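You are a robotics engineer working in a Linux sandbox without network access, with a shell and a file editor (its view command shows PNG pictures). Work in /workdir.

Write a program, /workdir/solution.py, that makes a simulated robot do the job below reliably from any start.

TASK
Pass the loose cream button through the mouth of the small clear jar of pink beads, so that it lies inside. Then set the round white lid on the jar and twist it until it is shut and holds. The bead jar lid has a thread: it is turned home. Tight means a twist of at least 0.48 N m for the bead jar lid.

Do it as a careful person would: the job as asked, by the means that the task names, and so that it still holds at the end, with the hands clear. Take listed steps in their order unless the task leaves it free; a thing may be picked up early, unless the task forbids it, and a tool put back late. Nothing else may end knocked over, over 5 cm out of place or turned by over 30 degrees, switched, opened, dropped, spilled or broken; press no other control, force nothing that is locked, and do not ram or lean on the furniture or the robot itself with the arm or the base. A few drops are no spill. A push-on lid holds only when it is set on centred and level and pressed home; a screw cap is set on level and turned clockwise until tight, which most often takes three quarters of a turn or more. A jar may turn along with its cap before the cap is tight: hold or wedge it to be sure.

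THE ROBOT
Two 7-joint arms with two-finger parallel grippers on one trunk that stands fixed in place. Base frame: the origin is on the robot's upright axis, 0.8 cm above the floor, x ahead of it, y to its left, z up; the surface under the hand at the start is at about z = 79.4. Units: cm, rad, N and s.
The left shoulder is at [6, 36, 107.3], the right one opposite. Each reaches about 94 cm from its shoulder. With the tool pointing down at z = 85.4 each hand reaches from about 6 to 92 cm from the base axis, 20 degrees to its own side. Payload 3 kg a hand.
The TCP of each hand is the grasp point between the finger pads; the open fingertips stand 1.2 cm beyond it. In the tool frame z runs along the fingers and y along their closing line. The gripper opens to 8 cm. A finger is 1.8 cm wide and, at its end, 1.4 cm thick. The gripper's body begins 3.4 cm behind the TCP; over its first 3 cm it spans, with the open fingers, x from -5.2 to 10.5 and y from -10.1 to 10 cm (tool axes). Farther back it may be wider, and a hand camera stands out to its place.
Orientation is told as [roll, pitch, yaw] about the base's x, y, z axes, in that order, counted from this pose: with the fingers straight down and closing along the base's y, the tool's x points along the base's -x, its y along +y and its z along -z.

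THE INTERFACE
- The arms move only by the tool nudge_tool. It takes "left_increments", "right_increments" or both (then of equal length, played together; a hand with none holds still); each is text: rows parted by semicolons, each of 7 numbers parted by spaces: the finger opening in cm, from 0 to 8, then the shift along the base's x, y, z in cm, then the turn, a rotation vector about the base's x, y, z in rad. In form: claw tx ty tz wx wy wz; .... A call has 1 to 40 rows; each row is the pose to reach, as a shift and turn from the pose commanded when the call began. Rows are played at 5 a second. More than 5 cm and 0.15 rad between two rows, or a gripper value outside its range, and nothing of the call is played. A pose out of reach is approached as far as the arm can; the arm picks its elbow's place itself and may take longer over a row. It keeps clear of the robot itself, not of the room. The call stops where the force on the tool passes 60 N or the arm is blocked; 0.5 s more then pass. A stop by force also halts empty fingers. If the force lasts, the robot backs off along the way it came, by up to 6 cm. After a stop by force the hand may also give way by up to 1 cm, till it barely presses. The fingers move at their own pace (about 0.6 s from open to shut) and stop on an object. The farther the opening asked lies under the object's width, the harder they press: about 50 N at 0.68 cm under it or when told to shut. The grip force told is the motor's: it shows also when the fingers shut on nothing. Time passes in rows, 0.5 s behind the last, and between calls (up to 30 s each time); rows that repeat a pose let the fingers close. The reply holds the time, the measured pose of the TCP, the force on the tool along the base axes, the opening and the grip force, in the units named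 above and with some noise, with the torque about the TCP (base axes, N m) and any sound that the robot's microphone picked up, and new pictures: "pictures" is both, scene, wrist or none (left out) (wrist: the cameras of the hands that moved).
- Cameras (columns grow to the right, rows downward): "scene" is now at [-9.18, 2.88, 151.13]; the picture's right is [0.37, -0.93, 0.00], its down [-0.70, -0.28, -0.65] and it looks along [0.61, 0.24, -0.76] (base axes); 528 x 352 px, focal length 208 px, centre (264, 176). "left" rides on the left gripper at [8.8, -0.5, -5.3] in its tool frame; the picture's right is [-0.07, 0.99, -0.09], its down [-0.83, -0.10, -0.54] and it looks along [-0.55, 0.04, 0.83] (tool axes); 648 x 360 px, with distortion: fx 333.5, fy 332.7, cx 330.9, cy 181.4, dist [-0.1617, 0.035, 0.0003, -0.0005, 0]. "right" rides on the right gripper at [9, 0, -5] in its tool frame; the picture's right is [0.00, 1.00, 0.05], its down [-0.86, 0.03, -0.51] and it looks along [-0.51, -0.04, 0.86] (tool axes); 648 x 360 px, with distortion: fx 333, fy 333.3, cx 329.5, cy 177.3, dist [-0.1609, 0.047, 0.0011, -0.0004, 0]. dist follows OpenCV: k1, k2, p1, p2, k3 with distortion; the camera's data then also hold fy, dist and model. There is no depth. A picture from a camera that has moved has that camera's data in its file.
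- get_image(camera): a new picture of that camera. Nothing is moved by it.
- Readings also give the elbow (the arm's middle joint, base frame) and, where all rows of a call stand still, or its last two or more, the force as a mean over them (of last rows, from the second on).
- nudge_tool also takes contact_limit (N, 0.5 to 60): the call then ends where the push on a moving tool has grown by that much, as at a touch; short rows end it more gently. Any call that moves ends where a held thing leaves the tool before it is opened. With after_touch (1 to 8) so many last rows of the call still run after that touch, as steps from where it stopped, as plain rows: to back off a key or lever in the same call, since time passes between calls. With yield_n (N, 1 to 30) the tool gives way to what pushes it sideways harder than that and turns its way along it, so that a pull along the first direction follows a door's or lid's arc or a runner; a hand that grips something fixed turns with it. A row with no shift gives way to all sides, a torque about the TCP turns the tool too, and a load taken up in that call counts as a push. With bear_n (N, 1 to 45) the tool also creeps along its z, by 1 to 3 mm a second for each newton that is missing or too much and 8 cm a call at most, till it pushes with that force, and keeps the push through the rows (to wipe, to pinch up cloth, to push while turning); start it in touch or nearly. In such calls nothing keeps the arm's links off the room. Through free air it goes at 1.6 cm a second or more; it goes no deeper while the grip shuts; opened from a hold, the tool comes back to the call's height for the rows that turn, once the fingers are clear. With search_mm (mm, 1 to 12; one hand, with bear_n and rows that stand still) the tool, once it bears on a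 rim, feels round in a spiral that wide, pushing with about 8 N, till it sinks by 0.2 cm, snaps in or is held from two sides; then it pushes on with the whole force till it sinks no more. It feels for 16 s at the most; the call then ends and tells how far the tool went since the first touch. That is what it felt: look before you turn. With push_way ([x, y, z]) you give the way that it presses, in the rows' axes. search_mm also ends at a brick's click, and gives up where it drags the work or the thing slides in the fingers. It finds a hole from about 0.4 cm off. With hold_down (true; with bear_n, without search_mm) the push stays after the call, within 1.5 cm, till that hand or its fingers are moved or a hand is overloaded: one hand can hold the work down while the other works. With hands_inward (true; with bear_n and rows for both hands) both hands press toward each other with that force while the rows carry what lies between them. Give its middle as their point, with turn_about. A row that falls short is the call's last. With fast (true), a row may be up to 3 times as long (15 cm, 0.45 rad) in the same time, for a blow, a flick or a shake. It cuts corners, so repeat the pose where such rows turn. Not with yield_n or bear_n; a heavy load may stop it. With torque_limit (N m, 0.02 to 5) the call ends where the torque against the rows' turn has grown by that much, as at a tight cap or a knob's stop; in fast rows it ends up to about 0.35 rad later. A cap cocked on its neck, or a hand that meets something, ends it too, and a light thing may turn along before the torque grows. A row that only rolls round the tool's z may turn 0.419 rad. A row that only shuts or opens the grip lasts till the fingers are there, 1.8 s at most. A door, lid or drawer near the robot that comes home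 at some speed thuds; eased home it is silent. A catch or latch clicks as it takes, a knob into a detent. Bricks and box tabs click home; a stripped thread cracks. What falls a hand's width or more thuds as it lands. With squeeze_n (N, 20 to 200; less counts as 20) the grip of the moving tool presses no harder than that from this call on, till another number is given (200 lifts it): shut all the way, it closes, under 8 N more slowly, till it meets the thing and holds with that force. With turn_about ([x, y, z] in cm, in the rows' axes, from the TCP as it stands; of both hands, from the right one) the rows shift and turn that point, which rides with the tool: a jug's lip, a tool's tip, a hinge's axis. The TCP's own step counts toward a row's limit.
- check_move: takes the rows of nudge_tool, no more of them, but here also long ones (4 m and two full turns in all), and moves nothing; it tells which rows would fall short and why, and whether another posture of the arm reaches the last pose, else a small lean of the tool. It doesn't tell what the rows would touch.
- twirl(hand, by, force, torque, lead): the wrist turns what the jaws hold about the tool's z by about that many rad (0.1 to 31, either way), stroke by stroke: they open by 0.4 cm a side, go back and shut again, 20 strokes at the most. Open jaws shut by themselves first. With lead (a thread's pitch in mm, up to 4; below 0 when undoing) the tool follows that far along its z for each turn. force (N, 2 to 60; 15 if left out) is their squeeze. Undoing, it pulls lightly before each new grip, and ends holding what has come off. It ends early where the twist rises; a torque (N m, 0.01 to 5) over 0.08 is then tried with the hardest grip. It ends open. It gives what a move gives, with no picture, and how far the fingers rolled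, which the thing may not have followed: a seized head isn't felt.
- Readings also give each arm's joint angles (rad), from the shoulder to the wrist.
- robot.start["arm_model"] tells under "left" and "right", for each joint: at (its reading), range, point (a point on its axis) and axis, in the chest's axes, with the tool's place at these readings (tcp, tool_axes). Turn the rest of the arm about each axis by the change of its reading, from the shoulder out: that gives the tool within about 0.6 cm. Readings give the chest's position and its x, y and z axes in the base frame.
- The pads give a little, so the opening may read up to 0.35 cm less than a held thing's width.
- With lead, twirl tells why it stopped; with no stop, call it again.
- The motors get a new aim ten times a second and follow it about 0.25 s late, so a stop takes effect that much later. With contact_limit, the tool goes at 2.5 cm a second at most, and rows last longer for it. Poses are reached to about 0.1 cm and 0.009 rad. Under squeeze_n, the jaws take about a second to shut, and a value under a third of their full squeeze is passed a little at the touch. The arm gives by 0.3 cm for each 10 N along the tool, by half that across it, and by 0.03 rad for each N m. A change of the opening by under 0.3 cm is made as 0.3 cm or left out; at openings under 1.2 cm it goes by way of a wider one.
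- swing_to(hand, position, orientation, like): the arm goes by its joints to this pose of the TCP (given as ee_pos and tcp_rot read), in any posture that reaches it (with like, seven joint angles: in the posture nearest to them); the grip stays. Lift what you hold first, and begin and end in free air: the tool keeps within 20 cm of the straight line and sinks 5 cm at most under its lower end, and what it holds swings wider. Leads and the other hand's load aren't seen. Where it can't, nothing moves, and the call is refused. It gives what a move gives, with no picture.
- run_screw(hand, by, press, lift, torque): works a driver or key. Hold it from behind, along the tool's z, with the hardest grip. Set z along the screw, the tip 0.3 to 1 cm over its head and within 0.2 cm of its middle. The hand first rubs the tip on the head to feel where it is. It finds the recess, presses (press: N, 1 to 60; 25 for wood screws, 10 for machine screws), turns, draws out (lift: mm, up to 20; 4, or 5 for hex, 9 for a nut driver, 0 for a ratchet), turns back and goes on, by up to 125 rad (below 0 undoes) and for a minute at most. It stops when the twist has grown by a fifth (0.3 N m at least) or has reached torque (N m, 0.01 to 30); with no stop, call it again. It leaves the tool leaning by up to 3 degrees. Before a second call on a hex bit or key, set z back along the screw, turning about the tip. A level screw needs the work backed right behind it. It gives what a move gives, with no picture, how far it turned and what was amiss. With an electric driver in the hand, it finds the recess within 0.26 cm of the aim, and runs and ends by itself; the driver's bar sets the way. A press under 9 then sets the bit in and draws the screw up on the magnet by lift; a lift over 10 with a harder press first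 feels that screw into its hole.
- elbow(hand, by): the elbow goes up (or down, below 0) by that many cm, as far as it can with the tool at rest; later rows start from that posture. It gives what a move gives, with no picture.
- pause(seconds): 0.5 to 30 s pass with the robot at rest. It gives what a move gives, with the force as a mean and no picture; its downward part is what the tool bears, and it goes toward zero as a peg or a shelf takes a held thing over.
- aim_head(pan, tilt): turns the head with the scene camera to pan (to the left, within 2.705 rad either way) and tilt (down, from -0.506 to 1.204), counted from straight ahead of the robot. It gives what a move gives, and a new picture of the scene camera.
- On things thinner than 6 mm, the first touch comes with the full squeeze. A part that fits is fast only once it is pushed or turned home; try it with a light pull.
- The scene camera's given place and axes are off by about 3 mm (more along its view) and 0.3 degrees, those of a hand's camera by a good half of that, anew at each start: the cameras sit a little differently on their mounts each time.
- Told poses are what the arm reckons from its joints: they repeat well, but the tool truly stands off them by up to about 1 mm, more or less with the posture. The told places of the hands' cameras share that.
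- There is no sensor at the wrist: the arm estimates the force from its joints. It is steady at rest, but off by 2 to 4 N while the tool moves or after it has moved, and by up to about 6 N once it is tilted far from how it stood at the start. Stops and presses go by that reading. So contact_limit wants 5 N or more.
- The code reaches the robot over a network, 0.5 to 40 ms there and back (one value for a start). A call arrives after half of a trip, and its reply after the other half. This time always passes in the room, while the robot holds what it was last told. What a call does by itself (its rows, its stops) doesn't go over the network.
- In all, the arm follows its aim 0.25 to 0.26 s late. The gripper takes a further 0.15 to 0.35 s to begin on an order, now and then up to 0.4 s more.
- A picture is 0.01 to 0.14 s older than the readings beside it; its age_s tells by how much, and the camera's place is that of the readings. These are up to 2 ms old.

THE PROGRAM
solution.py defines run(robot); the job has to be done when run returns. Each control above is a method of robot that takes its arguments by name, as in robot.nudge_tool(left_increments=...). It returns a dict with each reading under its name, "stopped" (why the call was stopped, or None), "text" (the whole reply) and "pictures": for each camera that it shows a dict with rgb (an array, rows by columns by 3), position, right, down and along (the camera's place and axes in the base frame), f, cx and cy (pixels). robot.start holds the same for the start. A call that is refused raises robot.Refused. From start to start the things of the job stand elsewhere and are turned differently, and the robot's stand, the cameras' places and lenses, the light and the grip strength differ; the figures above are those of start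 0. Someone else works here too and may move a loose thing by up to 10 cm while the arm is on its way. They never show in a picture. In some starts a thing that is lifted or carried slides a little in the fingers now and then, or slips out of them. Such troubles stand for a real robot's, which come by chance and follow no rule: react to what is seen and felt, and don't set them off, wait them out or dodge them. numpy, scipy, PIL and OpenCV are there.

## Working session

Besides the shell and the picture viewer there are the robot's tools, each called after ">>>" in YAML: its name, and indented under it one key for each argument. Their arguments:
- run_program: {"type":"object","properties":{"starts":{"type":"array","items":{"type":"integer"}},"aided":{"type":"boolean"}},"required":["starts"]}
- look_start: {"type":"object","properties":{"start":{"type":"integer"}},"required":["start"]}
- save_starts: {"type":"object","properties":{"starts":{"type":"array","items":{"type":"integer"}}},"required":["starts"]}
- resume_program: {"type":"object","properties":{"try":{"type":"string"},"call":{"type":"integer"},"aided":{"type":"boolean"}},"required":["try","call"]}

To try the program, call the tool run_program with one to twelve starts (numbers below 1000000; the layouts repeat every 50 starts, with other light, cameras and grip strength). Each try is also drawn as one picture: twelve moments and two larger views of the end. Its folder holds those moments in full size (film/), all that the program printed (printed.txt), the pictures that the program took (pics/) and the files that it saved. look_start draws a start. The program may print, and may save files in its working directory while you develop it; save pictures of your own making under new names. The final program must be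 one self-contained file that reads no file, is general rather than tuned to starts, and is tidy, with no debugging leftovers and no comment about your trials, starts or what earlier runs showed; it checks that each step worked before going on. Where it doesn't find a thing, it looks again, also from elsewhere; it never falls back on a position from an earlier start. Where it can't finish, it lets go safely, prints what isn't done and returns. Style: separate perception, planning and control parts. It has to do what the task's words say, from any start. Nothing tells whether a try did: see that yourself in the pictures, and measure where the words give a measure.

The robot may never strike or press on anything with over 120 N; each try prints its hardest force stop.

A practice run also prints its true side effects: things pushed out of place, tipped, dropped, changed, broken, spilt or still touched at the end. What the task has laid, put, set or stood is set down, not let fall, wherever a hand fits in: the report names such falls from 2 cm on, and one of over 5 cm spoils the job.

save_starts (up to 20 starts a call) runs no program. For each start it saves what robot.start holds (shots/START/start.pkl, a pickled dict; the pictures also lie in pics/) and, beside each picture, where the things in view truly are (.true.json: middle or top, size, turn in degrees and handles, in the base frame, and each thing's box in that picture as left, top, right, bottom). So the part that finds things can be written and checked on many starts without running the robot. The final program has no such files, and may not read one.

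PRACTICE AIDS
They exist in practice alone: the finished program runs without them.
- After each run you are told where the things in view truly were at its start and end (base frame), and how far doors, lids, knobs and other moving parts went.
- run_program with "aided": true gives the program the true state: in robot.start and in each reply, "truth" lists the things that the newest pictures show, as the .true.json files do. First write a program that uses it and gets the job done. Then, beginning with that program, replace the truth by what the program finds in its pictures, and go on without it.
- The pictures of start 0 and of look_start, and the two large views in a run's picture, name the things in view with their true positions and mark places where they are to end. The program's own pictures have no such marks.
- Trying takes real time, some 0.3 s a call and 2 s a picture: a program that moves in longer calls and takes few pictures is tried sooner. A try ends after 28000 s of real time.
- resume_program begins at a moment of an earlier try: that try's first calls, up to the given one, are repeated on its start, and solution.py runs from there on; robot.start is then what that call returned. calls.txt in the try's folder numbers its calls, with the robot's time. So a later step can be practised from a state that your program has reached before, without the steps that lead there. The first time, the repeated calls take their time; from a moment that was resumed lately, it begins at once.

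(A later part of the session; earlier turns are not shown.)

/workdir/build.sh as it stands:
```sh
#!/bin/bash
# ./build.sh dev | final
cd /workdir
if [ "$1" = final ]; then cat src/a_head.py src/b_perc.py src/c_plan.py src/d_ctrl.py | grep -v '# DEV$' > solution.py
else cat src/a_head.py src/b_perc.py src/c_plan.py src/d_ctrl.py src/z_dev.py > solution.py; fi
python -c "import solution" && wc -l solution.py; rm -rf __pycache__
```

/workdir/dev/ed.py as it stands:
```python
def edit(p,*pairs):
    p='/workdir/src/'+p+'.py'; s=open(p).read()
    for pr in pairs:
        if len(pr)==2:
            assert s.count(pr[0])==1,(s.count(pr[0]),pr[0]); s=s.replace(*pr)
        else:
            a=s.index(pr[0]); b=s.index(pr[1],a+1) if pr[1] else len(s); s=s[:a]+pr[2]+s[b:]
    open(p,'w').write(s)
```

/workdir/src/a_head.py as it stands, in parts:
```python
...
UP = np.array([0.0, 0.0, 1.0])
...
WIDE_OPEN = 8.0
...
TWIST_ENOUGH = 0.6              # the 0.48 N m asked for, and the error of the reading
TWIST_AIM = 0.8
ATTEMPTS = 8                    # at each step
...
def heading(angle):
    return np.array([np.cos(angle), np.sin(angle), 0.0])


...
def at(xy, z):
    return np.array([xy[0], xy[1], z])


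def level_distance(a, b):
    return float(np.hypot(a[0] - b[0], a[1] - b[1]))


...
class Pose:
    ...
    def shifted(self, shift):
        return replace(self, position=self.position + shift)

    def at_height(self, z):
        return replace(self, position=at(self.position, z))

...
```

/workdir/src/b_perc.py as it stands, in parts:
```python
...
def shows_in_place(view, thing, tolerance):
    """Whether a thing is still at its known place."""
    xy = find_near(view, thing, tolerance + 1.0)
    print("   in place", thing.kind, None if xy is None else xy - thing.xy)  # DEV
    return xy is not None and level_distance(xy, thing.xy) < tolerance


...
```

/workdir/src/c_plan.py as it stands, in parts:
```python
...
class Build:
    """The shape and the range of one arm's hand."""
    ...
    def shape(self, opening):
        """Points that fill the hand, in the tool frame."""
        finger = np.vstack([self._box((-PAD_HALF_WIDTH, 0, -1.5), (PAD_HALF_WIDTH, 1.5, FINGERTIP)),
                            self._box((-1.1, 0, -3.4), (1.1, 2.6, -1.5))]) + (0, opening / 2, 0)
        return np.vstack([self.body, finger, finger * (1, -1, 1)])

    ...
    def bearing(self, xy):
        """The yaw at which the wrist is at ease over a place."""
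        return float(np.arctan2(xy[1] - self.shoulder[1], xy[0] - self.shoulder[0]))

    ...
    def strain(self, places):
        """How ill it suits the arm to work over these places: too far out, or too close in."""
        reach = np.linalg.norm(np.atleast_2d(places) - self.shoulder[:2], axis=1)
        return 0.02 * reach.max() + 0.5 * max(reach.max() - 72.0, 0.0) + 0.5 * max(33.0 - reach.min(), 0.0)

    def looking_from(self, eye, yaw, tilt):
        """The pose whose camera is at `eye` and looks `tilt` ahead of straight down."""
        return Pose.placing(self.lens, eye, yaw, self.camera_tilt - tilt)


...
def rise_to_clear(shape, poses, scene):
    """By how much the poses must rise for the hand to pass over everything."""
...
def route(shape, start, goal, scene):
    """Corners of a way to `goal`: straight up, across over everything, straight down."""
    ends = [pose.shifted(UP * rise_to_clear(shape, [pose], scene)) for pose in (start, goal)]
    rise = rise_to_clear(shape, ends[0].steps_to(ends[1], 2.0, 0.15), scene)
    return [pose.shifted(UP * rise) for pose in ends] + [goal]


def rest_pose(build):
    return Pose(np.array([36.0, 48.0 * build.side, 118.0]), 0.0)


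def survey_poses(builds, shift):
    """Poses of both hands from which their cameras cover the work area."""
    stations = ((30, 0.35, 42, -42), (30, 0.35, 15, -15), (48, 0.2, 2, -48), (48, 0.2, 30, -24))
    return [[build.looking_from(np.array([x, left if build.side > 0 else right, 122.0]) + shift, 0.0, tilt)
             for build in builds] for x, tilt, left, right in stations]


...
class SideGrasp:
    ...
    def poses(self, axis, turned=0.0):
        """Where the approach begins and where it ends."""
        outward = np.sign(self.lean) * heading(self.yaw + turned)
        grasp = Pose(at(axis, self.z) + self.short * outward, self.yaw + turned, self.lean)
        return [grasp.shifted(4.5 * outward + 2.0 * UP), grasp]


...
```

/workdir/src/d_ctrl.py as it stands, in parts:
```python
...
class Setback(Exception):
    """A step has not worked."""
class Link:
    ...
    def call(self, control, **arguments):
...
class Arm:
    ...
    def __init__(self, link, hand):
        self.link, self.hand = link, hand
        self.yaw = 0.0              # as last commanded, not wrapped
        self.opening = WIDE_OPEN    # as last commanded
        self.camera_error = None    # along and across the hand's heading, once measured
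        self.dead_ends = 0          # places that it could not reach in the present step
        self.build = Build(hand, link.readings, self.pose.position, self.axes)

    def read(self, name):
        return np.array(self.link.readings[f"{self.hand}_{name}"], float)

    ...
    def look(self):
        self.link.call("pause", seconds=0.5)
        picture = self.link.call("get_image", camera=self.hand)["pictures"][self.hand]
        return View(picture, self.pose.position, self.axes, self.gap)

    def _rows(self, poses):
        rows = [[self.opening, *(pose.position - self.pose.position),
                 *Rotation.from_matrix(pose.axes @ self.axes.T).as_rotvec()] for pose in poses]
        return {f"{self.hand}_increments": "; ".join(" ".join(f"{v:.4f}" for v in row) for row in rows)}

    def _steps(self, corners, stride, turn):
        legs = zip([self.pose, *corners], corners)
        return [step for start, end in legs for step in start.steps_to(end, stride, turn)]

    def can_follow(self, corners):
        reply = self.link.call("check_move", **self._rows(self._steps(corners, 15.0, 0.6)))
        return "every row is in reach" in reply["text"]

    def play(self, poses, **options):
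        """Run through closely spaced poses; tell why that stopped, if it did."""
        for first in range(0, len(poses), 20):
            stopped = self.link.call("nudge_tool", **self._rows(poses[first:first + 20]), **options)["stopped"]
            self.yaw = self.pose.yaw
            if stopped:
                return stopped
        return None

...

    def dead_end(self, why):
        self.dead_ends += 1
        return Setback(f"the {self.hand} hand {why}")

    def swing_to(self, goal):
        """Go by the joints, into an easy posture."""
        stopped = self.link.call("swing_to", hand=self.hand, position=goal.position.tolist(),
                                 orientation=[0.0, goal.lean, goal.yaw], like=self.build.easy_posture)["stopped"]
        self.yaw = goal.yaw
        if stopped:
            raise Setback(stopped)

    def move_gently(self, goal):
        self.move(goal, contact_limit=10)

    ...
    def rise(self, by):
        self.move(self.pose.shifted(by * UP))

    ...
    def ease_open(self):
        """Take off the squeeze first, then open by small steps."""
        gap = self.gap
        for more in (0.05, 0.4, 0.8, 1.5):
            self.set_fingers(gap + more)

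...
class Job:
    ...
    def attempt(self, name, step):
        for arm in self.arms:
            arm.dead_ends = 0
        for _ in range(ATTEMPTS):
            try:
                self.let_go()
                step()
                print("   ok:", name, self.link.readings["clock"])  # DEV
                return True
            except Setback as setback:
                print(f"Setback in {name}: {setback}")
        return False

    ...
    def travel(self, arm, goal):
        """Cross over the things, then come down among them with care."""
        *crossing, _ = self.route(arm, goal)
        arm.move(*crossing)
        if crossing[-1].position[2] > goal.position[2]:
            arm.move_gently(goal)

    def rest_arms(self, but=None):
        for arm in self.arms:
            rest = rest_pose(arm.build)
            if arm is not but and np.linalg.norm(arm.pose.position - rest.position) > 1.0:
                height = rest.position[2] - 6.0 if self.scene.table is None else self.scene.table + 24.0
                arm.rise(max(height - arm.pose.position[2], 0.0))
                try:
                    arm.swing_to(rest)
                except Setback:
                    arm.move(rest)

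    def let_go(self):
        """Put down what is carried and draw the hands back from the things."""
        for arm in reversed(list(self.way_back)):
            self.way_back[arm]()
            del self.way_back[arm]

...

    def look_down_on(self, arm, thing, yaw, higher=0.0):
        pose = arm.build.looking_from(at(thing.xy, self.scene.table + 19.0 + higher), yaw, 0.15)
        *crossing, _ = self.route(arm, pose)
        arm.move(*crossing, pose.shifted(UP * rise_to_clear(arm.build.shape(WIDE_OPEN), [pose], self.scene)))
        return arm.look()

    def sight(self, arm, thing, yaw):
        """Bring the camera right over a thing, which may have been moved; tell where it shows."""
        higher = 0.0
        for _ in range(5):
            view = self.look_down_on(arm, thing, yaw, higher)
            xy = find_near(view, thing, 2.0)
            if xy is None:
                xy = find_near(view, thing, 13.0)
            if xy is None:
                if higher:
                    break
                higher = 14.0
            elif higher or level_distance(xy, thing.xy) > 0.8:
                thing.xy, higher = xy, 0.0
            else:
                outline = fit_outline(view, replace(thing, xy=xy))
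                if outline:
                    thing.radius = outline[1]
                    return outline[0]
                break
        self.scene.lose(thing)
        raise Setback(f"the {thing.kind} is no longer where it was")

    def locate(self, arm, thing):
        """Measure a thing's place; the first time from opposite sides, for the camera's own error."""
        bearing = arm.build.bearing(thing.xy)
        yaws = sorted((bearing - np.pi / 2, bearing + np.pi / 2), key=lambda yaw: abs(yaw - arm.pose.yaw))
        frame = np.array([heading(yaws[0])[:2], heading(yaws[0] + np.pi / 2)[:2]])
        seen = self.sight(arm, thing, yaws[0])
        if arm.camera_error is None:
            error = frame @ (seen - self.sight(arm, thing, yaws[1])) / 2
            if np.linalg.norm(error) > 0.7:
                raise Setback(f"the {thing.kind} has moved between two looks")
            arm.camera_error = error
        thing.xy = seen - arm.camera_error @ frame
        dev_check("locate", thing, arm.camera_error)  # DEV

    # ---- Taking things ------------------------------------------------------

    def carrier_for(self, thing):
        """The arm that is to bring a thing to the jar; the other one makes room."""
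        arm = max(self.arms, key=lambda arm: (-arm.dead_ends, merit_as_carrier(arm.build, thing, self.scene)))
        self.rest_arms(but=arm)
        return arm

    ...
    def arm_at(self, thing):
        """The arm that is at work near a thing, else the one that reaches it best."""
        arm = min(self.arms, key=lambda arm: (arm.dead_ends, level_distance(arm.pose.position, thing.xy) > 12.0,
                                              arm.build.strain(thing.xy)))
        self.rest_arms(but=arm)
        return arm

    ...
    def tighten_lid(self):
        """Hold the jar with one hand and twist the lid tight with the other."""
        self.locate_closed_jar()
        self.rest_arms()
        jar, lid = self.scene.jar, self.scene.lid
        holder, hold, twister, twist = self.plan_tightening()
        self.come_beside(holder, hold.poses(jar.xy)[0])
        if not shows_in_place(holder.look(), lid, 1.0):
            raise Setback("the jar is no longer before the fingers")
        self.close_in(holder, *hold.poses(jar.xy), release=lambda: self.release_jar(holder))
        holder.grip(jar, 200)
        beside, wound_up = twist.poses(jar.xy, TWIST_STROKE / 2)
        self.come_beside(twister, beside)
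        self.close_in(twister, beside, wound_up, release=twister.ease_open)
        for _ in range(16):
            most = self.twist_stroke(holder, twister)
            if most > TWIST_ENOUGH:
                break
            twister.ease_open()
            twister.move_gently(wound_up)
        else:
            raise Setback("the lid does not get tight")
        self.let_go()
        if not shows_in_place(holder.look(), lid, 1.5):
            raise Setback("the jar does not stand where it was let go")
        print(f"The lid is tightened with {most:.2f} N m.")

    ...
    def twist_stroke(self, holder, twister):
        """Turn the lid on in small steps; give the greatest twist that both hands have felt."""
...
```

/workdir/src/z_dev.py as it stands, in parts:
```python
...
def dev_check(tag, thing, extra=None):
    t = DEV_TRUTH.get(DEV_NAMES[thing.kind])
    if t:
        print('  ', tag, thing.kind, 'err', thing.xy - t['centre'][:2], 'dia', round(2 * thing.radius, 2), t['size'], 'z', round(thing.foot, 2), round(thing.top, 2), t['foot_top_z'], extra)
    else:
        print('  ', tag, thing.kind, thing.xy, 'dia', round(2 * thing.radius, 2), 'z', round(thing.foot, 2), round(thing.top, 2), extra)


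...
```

```bash
cd /workdir
python - <<'E'
exec(open('/workdir/dev/ed.py').read())
edit('a_head',("TWIST_AIM = 0.8","TWIST_AIM = 0.75"))
edit('d_ctrl',
 ('''            stopped = self.link.call("nudge_tool", **self._rows(poses[first''','''    def dead_end''','''            reply = self.link.call("nudge_tool", **self._rows(poses[first:first + 20]), **options)
            self.yaw = self.pose.yaw
            if reply["stopped"]:
                return reply["stopped"]
            if "out of reach" in reply["text"]:
                raise self.dead_end("falls short of its goal")
        return None

    def move(self, *corners, **options):
        """Go straight from corner to corner; nothing may be in the way."""
        pace = (2.0, 0.1) if self.holding else (4.0, 0.13)
        stopped = self.play(self._steps(corners, *pace), **options)
        if stopped:
            raise Setback(stopped)

'''),
 ('''            rest = rest_pose(arm.build)
''','''    def let_go''','''            rest = rest_pose(arm.build)
            if arm is but or np.linalg.norm(arm.pose.position - rest.position) < 1.0:
                continue
            if self.scene.table is None:
                arm.rise(max(rest.position[2] - 6.0 - arm.pose.position[2], 0.0))
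            else:
                self.travel(arm, drawn_back(arm.build, arm.pose, self.scene))
            try:
                arm.swing_to(rest)
            except Setback:
                arm.move(rest)

'''),
 ('''    def look_down_on(''','''    def sight''','''    def way_to_look(self, arm, thing, yaw, higher=0.0):
        """Corners of a way that ends with the camera right over a thing."""
        pose = arm.build.looking_from(at(thing.xy, self.scene.table + 19.0 + higher), yaw, 0.15)
        *crossing, _ = self.route(arm, pose)
        return [*crossing, pose.shifted(UP * rise_to_clear(arm.build.shape(WIDE_OPEN), [pose], self.scene))]

'''),
 ('''            view = self.look_down_on(arm, thing, yaw, higher)
''','''            arm.move(*self.way_to_look(arm, thing, yaw, higher))
            view = arm.look()
'''),
 ('''        bearing = arm.build.bearing(thing.xy)
        yaws = sorted(''','''        dev_check("locate"''','''        bearing = arm.build.bearing(thing.xy)
        sides = sorted((bearing - np.pi / 2, bearing + np.pi / 2), key=lambda yaw: abs(yaw - arm.pose.yaw))
        yaws = [yaw for yaw in sides if arm.can_follow(self.way_to_look(arm, thing, yaw))]
        if not yaws:
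            raise arm.dead_end(f"cannot look down on the {thing.kind}")
        frame = np.array([heading(yaws[0])[:2], heading(yaws[0] + np.pi / 2)[:2]])
        seen = self.sight(arm, thing, yaws[0])
        if len(yaws) == 2 and not arm.camera_error.any():
            error = frame @ (seen - self.sight(arm, thing, yaws[1])) / 2
            if np.linalg.norm(error) > 0.7:
                raise Setback(f"the {thing.kind} has moved between two looks")
            arm.camera_error = error
        thing.xy = seen - arm.camera_error @ frame
'''),
 ('''        self.yaw = 0.0              # as last''','''        self.build = Build(''','''        self.yaw = 0.0                      # as last commanded, not wrapped
        self.opening = WIDE_OPEN            # as last commanded
        self.camera_error = np.zeros(2)     # along and across the hand's heading, once measured
        self.dead_ends = 0                  # places that it could not reach in the present step
'''),
 ('''        """The arm that is at work near a thing, else the one that reaches it best."""
''','''        self.rest_arms(but=arm)''','''        """The arm that is at work near a thing, unless the other one reaches it much better."""
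        def effort(arm):
            return arm.dead_ends, arm.build.strain(thing.xy) + (level_distance(arm.pose.position, thing.xy) > 12.0)

        arm = min(self.arms, key=effort)
'''),
 ('''        for _ in range(16):
''','''        self.let_go()
        if not shows_in_place(holder''','''        twists = [self.twist_stroke(holder, twister)]
        # The jar may slip round in the holding fingers for a while before it holds.
        while len(twists) < 16 and twists[-1] < TWIST_AIM and np.sum(np.array(twists) > TWIST_ENOUGH) < 2:
            twister.ease_open()
            twister.move_gently(wound_up)
            twists.append(self.twist_stroke(holder, twister))
        if max(twists) < TWIST_ENOUGH:
            raise Setback("the lid does not get tight")
'''),
 ('''tightened with {most:.2f} N m''','''tightened with {max(twists):.2f} N m'''),
)
edit('c_plan',
 ('''def survey_poses''','''def drawn_back(build, pose, scene):
    """A pose high over the table and not far out, from which the arm can swing freely."""
    too_far = max(level_distance(pose.position, build.shoulder) - 60.0, 0.0)
    nearer = pose.shifted(-too_far * heading(build.bearing(pose.position)))
    return nearer.at_height(max(pose.position[2], scene.table + 24.0))


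def survey_poses'''))
E
./build.sh dev
```

```text
1351 solution.py
```

>>> run_program:
  starts: [14,103,7,19,25,33,20,27]
  aided: true

```text
start 14: the program ran to its end; ended at 389 s after 288 calls; force stops 0; side effects: none; picture: runs/023_start14/film.png
truly, at the start (base frame, cm): button middle [56.6, -11.1, 73.6], turned -78.0 degrees; bead jar top [60.9, 17.9, 73.8], turned 46.0 degrees; bead jar middle [60.9, 17.9, 76.5], turned 46.0 degrees; bead jar lid middle [61.8, -20.1, 74.0], turned -98.0 degrees; garden stamp case middle [76.9, 40.7, 73.9], turned -84.0 degrees; garden stamp case spine middle [76.2, 47.9, 73.7], turned to 90.0 degrees (shut 0.0, open 90.0); tea stamp case spine middle [89.9, 24.1, 74.7], turned to -0.0 degrees (shut 0.0, open 90.0); tea stamp case sleeve middle [90.4, 17.7, 75.3], turned to -0.0 degrees (shut 0.0, open 5.0); tea stamp case lid middle [90.4, 17.2, 75.1], turned to -0.0 degrees (shut 0.0, open 90.0); tea stamp case middle [90.4, 17.6, 74.3], turned -86.0 degrees; grid paper pad middle [83.9, 3.5, 73.8], turned -86.0 degrees
truly, at the end (base frame, cm): button middle [60.1, 17.7, 76.4], turned -58.0 degrees; bead jar top [60.5, 17.3, 73.8], turned 28.0 degrees; bead jar middle [60.5, 17.3, 76.5], turned 28.0 degrees
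truly, parts that move: garden stamp case spine turns from 0 (shut) to 90 (open) degrees: 90 at the start, 90 to 90 on the way, 90 at the end; tea stamp case spine turns from 0 (shut) to 90 (open) degrees: -0 at the start, -0 to -0 on the way, -0 at the end; tea stamp case sleeve turns from 0 (shut) to 5 (open) degrees: -0 at the start, -0 to -0 on the way, -0 at the end; tea stamp case lid turns from 0 (shut) to 90 (open) degrees: -0 at the start, -0 to -0 on the way, -0 at the end; garden stamp case sleeve turns from 0 (shut) to 5 (open) degrees: -0 at the start, -0 to -0 on the way, -0 at the end; garden stamp case lid turns from 0 (shut) to 90 (open) degrees: 90 at the start, 90 to 90 on the way, 90 at the end; month stamp case spine turns from 0 (shut) to 90 (open) degrees: -0 at the start, -0 to -0 on the way, -0 at the end; stamp positioner lid turns from 0 (shut) to 174 (open) degrees: -0 at the start, -0 to -0 on the way, -0 at the end
Setback in putting the button into the jar: the button is no longer under the fingers
   !! clings
   !! clings
   !! clings
   !! clings
The lid is tightened with 0.82 N m.
The job is done.

start 103: the program ran to its end; ended at 471 s after 362 calls; force stops 0; side effects: none; picture: runs/023_start103/film.png
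truly, at the start (base frame, cm): button middle [27.7, 22.0, 80.5], turned 26.0 degrees; bead jar top [27.2, -2.5, 80.8], turned -83.0 degrees; bead jar middle [27.2, -2.5, 83.8], turned -83.0 degrees; bead jar lid middle [39.6, -27.5, 81.0], turned -123.0 degrees; month stamp case spine middle [73.7, -18.8, 81.8], turned to -0.0 degrees (shut 0.0, open 90.0); round greeting stamp middle [55.7, -52.7, 81.1], turned 84.0 degrees; stamp positioner lid middle [55.1, -54.2, 81.6], turned to -0.0 degrees (shut 0.0, open 174.0); stamp positioner middle [55.9, -54.3, 80.9], turned -96.0 degrees; sailboat stamp middle [73.4, -11.7, 82.1], turned 43.0 degrees; apple stamp middle [77.4, -16.0, 82.1], turned 43.0 degrees; grid paper pad middle [66.5, -8.4, 80.8], turned -96.0 degrees; September stamp middle [74.6, -13.2, 81.5], turned -137.0 degrees; November stamp middle [72.7, -11.1, 81.5], turned -137.0 degrees; December stamp middle [71.7, -10.1, 81.5], turned -137.0 degrees; garden stamp case middle [65.8, 33.2, 80.9], turned -94.0 degrees; kite stamp middle [81.0, -19.8, 82.1], turned 43.0 degrees
truly, at the end (base frame, cm): bead jar top [27.6, -2.5, 80.8], turned -86.0 degrees; bead jar middle [27.6, -2.5, 83.8], turned -86.0 degrees; tumbler middle [43.7, 44.5, 85.5], turned 115.0 degrees; stamp positioner lid middle [55.1, -54.2, 81.6], turned to -0.0 degrees (shut 0.0, open 174.0); round greeting stamp middle [55.7, -52.7, 81.1], turned 84.0 degrees; stamp positioner middle [55.9, -54.3, 80.9], turned -96.0 degrees; red ink pad lid middle [49.9, -70.3, 81.9], turned to -0.0 degrees (shut 0.0, open 118.0)
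truly, parts that move: month stamp case spine turns from 0 (shut) to 90 (open) degrees: -0 at the start, -0 to -0 on the way, -0 at the end; stamp positioner lid turns from 0 (shut) to 174 (open) degrees: -0 at the start, -0 to -0 on the way, -0 at the end; red ink pad lid turns from 0 (shut) to 118 (open) degrees: -0 at the start, -0 to -0 on the way, -0 at the end; garden stamp case spine turns from 0 (shut) to 90 (open) degrees: 90 at the start, 90 to 90 on the way, 90 at the end; tea stamp case sleeve turns from 0 (shut) to 5 (open) degrees: -0 at the start, -0 to -0 on the way, -0 at the end; tea stamp case lid turns from 0 (shut) to 90 (open) degrees: -0 at the start, -0 to -0 on the way, -0 at the end; garden stamp case sleeve turns from 0 (shut) to 5 (open) degrees: -0 at the start, -0 to -0 on the way, -0 at the end; garden stamp case lid turns from 0 (shut) to 90 (open) degrees: 90 at the start, 90 to 90 on the way, 90 at the end
Setback in putting the button into the jar: the jar is no longer where it was
Setback in putting the button into the jar: the jar is no longer where it was
   !! 196.6 ['heard: thud', 'stopped in row 10 (right hand): the held thing left the tool; the commanded pose is now the measured one']
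Setback in putting the button into the jar: stopped in row 10 (right hand): the held thing left the tool; the commanded pose is now the measured one
The lid is tightened with 0.85 N m.
The job is done.

start 7: the program ran to its end; ended at 344 s after 238 calls; force stops 0; side effects: none; picture: runs/023_start7/film.png
truly, at the start (base frame, cm): bead jar top [60.9, 15.3, 72.8], turned -38.0 degrees; bead jar middle [60.9, 15.3, 75.6], turned -38.0 degrees; tumbler middle [49.4, 33.0, 76.9], turned -170.0 degrees; bead jar lid middle [59.0, -19.3, 73.0], turned -126.0 degrees; garden stamp case middle [76.8, 36.4, 73.0], turned -88.0 degrees; garden stamp case spine middle [76.5, 43.7, 72.7], turned to 90.0 degrees (shut 0.0, open 90.0); garden stamp case sleeve middle [76.3, 51.0, 72.7], turned to -0.0 degrees (shut 0.0, open 5.0); garden stamp case lid middle [76.3, 51.5, 72.9], turned to 90.0 degrees (shut 0.0, open 90.0); desk mat middle [88.1, 43.8, 72.5], turned -90.0 degrees; tea stamp case spine middle [88.7, 18.7, 73.7], turned to -0.0 degrees (shut 0.0, open 90.0); round greeting stamp middle [75.6, -43.2, 73.1], turned 90.0 degrees; grid paper pad middle [81.3, -1.6, 72.8], turned -90.0 degrees; stamp positioner lid middle [75.2, -44.6, 73.5], turned to -0.0 degrees (shut 0.0, open 174.0); month stamp case spine middle [88.9, -10.5, 73.7], turned to -0.0 degrees (shut 0.0, open 90.0); stamp positioner middle [76.0, -44.6, 73.0], turned -90.0 degrees; moth stamp middle [93.3, 37.7, 72.8], turned -92.0 degrees
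truly, at the end (base frame, cm): button middle [61.0, 15.4, 75.5], turned -128.0 degrees; bead jar top [60.7, 15.1, 72.8], turned -44.0 degrees; bead jar middle [60.7, 15.1, 75.6], turned -44.0 degrees
truly, parts that move: garden stamp case spine turns from 0 (shut) to 90 (open) degrees: 90 at the start, 90 to 90 on the way, 90 at the end; garden stamp case sleeve turns from 0 (shut) to 5 (open) degrees: -0 at the start, -0 to -0 on the way, -0 at the end; garden stamp case lid turns from 0 (shut) to 90 (open) degrees: 90 at the start, 90 to 90 on the way, 90 at the end; tea stamp case spine turns from 0 (shut) to 90 (open) degrees: -0 at the start, -0 to -0 on the way, -0 at the end; stamp positioner lid turns from 0 (shut) to 174 (open) degrees: -0 at the start, -0 to -0 on the way, -0 at the end; month stamp case spine turns from 0 (shut) to 90 (open) degrees: -0 at the start, -0 to -0 on the way, -0 at the end; red ink pad lid turns from 0 (shut) to 118 (open) degrees: -0 at the start, -0 to -0 on the way, -0 at the end; tea stamp case sleeve turns from 0 (shut) to 5 (open) degrees: -0 at the start, -0 to -0 on the way, -0 at the end
The lid is tightened with 0.78 N m.
The job is done.

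start 19: the program ran to its end; ended at 327 s after 242 calls; force stops 0; side effects: none; picture: runs/023_start19/film.png
truly, at the start (base frame, cm): bead jar top [49.2, -15.5, 78.4], turned -7.0 degrees; bead jar middle [49.2, -15.5, 81.4], turned -7.0 degrees; bead jar lid middle [61.1, -13.2, 78.6], turned -121.0 degrees; stamp positioner lid middle [78.0, -46.1, 79.2], turned to -0.0 degrees (shut 0.0, open 174.0); round greeting stamp middle [78.5, -44.6, 78.7], turned 86.0 degrees; stamp positioner middle [78.8, -46.2, 78.5], turned -94.0 degrees; tumbler middle [59.8, 37.0, 83.0], turned -93.0 degrees; grid paper pad middle [88.2, -1.0, 78.4], turned -94.0 degrees; red ink pad lid middle [73.3, -61.9, 79.5], turned to -0.0 degrees (shut 0.0, open 118.0); red ink pad middle [73.4, -61.9, 78.7], turned -85.0 degrees; tea stamp case sleeve middle [97.3, 13.0, 80.1], turned to -0.0 degrees (shut 0.0, open 5.0); tea stamp case lid middle [97.3, 12.5, 79.9], turned to -0.0 degrees (shut 0.0, open 90.0)
truly, at the end (base frame, cm): bead jar top [49.3, -15.3, 78.4], turned -20.0 degrees; bead jar middle [49.3, -15.3, 81.4], turned -20.0 degrees; tumbler middle [59.8, 37.0, 83.0], turned -93.0 degrees
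truly, parts that move: stamp positioner lid turns from 0 (shut) to 174 (open) degrees: -0 at the start, -0 to -0 on the way, -0 at the end; red ink pad lid turns from 0 (shut) to 118 (open) degrees: -0 at the start, -0 to -0 on the way, -0 at the end; tea stamp case sleeve turns from 0 (shut) to 5 (open) degrees: -0 at the start, -0 to -0 on the way, -0 at the end; tea stamp case lid turns from 0 (shut) to 90 (open) degrees: -0 at the start, -0 to -0 on the way, -0 at the end; month stamp case spine turns from 0 (shut) to 90 (open) degrees: -0 at the start, -0 to -0 on the way, -0 at the end; garden stamp case spine turns from 0 (shut) to 90 (open) degrees: 90 at the start, 90 to 90 on the way, 90 at the end; month stamp case lid turns from 0 (shut) to 90 (open) degrees: -0 at the start, -0 to -0 on the way, -0 at the end
The lid is tightened with 0.86 N m.
The job is done.

start 25: the program ran to its end; ended at 368 s after 264 calls; force stops 0; side effects: none; picture: runs/023_start25/film.png
truly, at the start (base frame, cm): bead jar top [52.7, 1.6, 71.5], turned 54.0 degrees; bead jar middle [52.7, 1.6, 74.2], turned 54.0 degrees; garden stamp case middle [77.1, 31.3, 71.7], turned -93.0 degrees; bead jar lid middle [48.6, -15.4, 71.7], turned -106.0 degrees; garden stamp case spine middle [77.5, 38.5, 71.4], turned to 90.0 degrees (shut 0.0, open 90.0); garden stamp case sleeve middle [77.8, 45.5, 71.4], turned to -0.0 degrees (shut 0.0, open 5.0); garden stamp case lid middle [77.8, 45.9, 71.6], turned to 90.0 degrees (shut 0.0, open 90.0); tea stamp case spine middle [87.3, 13.3, 72.4], turned to -0.0 degrees (shut 0.0, open 90.0); round greeting stamp middle [69.9, -45.3, 71.8], turned 86.0 degrees; stamp positioner lid middle [69.4, -46.7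, 72.2], turned to -0.0 degrees (shut 0.0, open 174.0); desk mat middle [88.6, 37.6, 71.2], turned -94.0 degrees; stamp positioner middle [70.2, -46.8, 71.7], turned -94.0 degrees; tea stamp case sleeve middle [86.9, 7.1, 73.1], turned to -0.0 degrees (shut 0.0, open 5.0); tea stamp case lid middle [86.8, 6.7, 72.9], turned to -0.0 degrees (shut 0.0, open 90.0); moth stamp middle [93.2, 31.4, 71.5], turned -96.0 degrees; tea stamp case middle [86.9, 7.0, 72.0], turned -94.0 degrees
truly, at the end (base frame, cm): button middle [52.9, 2.3, 74.1], turned 53.0 degrees; bead jar top [52.8, 1.8, 71.5], turned 31.0 degrees; bead jar middle [52.8, 1.8, 74.2], turned 31.0 degrees
truly, parts that move: garden stamp case spine turns from 0 (shut) to 90 (open) degrees: 90 at the start, 90 to 90 on the way, 90 at the end; garden stamp case sleeve turns from 0 (shut) to 5 (open) degrees: -0 at the start, -0 to -0 on the way, -0 at the end; garden stamp case lid turns from 0 (shut) to 90 (open) degrees: 90 at the start, 90 to 90 on the way, 90 at the end; tea stamp case spine turns from 0 (shut) to 90 (open) degrees: -0 at the start, -0 to -0 on the way, -0 at the end; stamp positioner lid turns from 0 (shut) to 174 (open) degrees: -0 at the start, -0 to -0 on the way, -0 at the end; tea stamp case sleeve turns from 0 (shut) to 5 (open) degrees: -0 at the start, -0 to -0 on the way, -0 at the end; tea stamp case lid turns from 0 (shut) to 90 (open) degrees: -0 at the start, -0 to -0 on the way, -0 at the end; red ink pad lid turns from 0 (shut) to 118 (open) degrees: -0 at the start, -0 to -0 on the way, -0 at the end
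   !! 91.3 ['stopped in row 4 (left hand): the held thing left the tool; the commanded pose is now the measured one']
Setback in putting the button into the jar: stopped in row 4 (left hand): the held thing left the tool; the commanded pose is now the measured one
The lid is tightened with 0.82 N m.
The job is done.

start 33: the program ran to its end; ended at 309 s after 230 calls; force stops 0; side effects: none; picture: runs/023_start33/film.png
truly, at the start (base frame, cm): bead jar top [59.8, 17.1, 83.0], turned 47.0 degrees; bead jar middle [59.8, 17.1, 86.2], turned 47.0 degrees; tumbler middle [55.6, 35.6, 88.0], turned -161.0 degrees; garden stamp case middle [78.1, 39.9, 83.2], turned -94.0 degrees; bead jar lid middle [52.7, -22.0, 83.3], turned -133.0 degrees; garden stamp case spine middle [78.6, 48.1, 82.9], turned to 90.0 degrees (shut 0.0, open 90.0); tea stamp case spine middle [89.5, 19.0, 84.1], turned to -0.0 degrees (shut 0.0, open 90.0); garden stamp case sleeve middle [79.1, 56.2, 82.9], turned to -0.0 degrees (shut 0.0, open 5.0); garden stamp case lid middle [79.2, 56.7, 83.1], turned to 90.0 degrees (shut 0.0, open 90.0); tea stamp case sleeve middle [88.9, 11.8, 84.8], turned to -0.0 degrees (shut 0.0, open 5.0); tea stamp case lid middle [88.8, 11.3, 84.6], turned to -0.0 degrees (shut 0.0, open 90.0); tea stamp case middle [88.9, 11.7, 83.6], turned -95.0 degrees; desk mat middle [91.5, 47.0, 82.7], turned -95.0 degrees; grid paper pad middle [79.1, -2.8, 83.0], turned -95.0 degrees
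truly, at the end (base frame, cm): button middle [60.8, 16.5, 86.0], turned -120.0 degrees; bead jar top [60.4, 16.8, 83.0], turned 47.0 degrees; bead jar middle [60.4, 16.8, 86.2], turned 47.0 degrees; tumbler middle [55.6, 35.6, 88.0], turned -161.0 degrees
truly, parts that move: garden stamp case spine turns from 0 (shut) to 90 (open) degrees: 90 at the start, 90 to 90 on the way, 90 at the end; tea stamp case spine turns from 0 (shut) to 90 (open) degrees: -0 at the start, -0 to -0 on the way, -0 at the end; garden stamp case sleeve turns from 0 (shut) to 5 (open) degrees: -0 at the start, -0 to -0 on the way, -0 at the end; garden stamp case lid turns from 0 (shut) to 90 (open) degrees: 90 at the start, 90 to 90 on the way, 90 at the end; tea stamp case sleeve turns from 0 (shut) to 5 (open) degrees: -0 at the start, -0 to -0 on the way, -0 at the end; tea stamp case lid turns from 0 (shut) to 90 (open) degrees: -0 at the start, -0 to -0 on the way, -0 at the end; stamp positioner lid turns from 0 (shut) to 174 (open) degrees: -0 at the start, -0 to -0 on the way, -0 at the end; red ink pad lid turns from 0 (shut) to 118 (open) degrees: -0 at the start, -0 to -0 on the way, -0 at the end
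The lid is tightened with 0.89 N m.
The job is done.

start 20: the program ran to its end; ended at 344 s after 259 calls; force stops 0; side effects: none; picture: runs/023_start20/film.png
truly, at the start (base frame, cm): button middle [67.8, 9.9, 69.3], turned -110.0 degrees; bead jar top [60.3, 15.6, 69.5], turned 17.0 degrees; bead jar middle [60.3, 15.6, 72.1], turned 17.0 degrees; bead jar lid middle [65.2, -10.7, 69.6], turned -113.0 degrees; round greeting stamp middle [82.5, -31.5, 69.8], turned 95.0 degrees; stamp positioner lid middle [82.3, -32.9, 70.1], turned to -0.0 degrees (shut 0.0, open 174.0); stamp positioner middle [83.0, -32.8, 69.6], turned -85.0 degrees
truly, at the end (base frame, cm): button middle [60.3, 15.2, 72.0], turned -69.0 degrees; bead jar top [60.5, 15.3, 69.5], turned 13.0 degrees; bead jar middle [60.5, 15.3, 72.1], turned 13.0 degrees
truly, parts that move: stamp positioner lid turns from 0 (shut) to 174 (open) degrees: -0 at the start, -0 to -0 on the way, -0 at the end; tea stamp case sleeve turns from 0 (shut) to 5 (open) degrees: -0 at the start, -0 to -0 on the way, -0 at the end; tea stamp case lid turns from 0 (shut) to 90 (open) degrees: -0 at the start, -0 to -0 on the way, -0 at the end; tea stamp case spine turns from 0 (shut) to 90 (open) degrees: -0 at the start, -0 to -0 on the way, -0 at the end; garden stamp case spine turns from 0 (shut) to 90 (open) degrees: 90 at the start, 90 to 90 on the way, 90 at the end; month stamp case spine turns from 0 (shut) to 90 (open) degrees: -0 at the start, -0 to -0 on the way, -0 at the end; month stamp case lid turns from 0 (shut) to 90 (open) degrees: -0 at the start, -0 to -0 on the way, -0 at the end; red ink pad lid turns from 0 (shut) to 118 (open) degrees: -0 at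 the start, -0 to -0 on the way, -0 at the end
Setback in putting the button into the jar: the button is no longer under the fingers
The lid is tightened with 0.82 N m.
The job is done.

start 27: the program ran to its end; ended at 310 s after 232 calls; force stops 0; side effects: none; picture: runs/023_start27/film.png
truly, at the start (base frame, cm): button middle [60.7, -18.9, 79.8], turned 35.0 degrees; bead jar top [53.5, -5.6, 80.0], turned -179.0 degrees; bead jar middle [53.5, -5.6, 83.1], turned -179.0 degrees; bead jar lid middle [57.8, -29.2, 80.2], turned -108.0 degrees; stamp positioner lid middle [71.9, -55.0, 80.8], turned to -0.0 degrees (shut 0.0, open 174.0); round greeting stamp middle [72.4, -53.4, 80.4], turned 84.0 degrees; stamp positioner middle [72.7, -55.1, 80.2], turned -96.0 degrees; tumbler middle [60.9, 12.8, 84.6], turned 166.0 degrees; red ink pad lid middle [66.4, -71.1, 81.2], turned to -0.0 degrees (shut 0.0, open 118.0)
truly, at the end (base frame, cm): button middle [53.8, -6.1, 83.0], turned -27.0 degrees; bead jar top [53.6, -5.5, 80.0], turned -180.0 degrees; bead jar middle [53.6, -5.5, 83.1], turned -180.0 degrees
truly, parts that move: stamp positioner lid turns from 0 (shut) to 174 (open) degrees: -0 at the start, -0 to -0 on the way, -0 at the end; red ink pad lid turns from 0 (shut) to 118 (open) degrees: -0 at the start, -0 to -0 on the way, -0 at the end; month stamp case spine turns from 0 (shut) to 90 (open) degrees: -0 at the start, -0 to -0 on the way, -0 at the end; tea stamp case lid turns from 0 (shut) to 90 (open) degrees: -0 at the start, -0 to -0 on the way, -0 at the end; tea stamp case sleeve turns from 0 (shut) to 5 (open) degrees: -0 at the start, -0 to -0 on the way, -0 at the end; month stamp case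 lid turns from 0 (shut) to 90 (open) degrees: -0 at the start, -0 to -0 on the way, -0 at the end; tea stamp case spine turns from 0 (shut) to 90 (open) degrees: -0 at the start, -0 to -0 on the way, -0 at the end
The lid is tightened with 0.87 N m.
The job is done.
```

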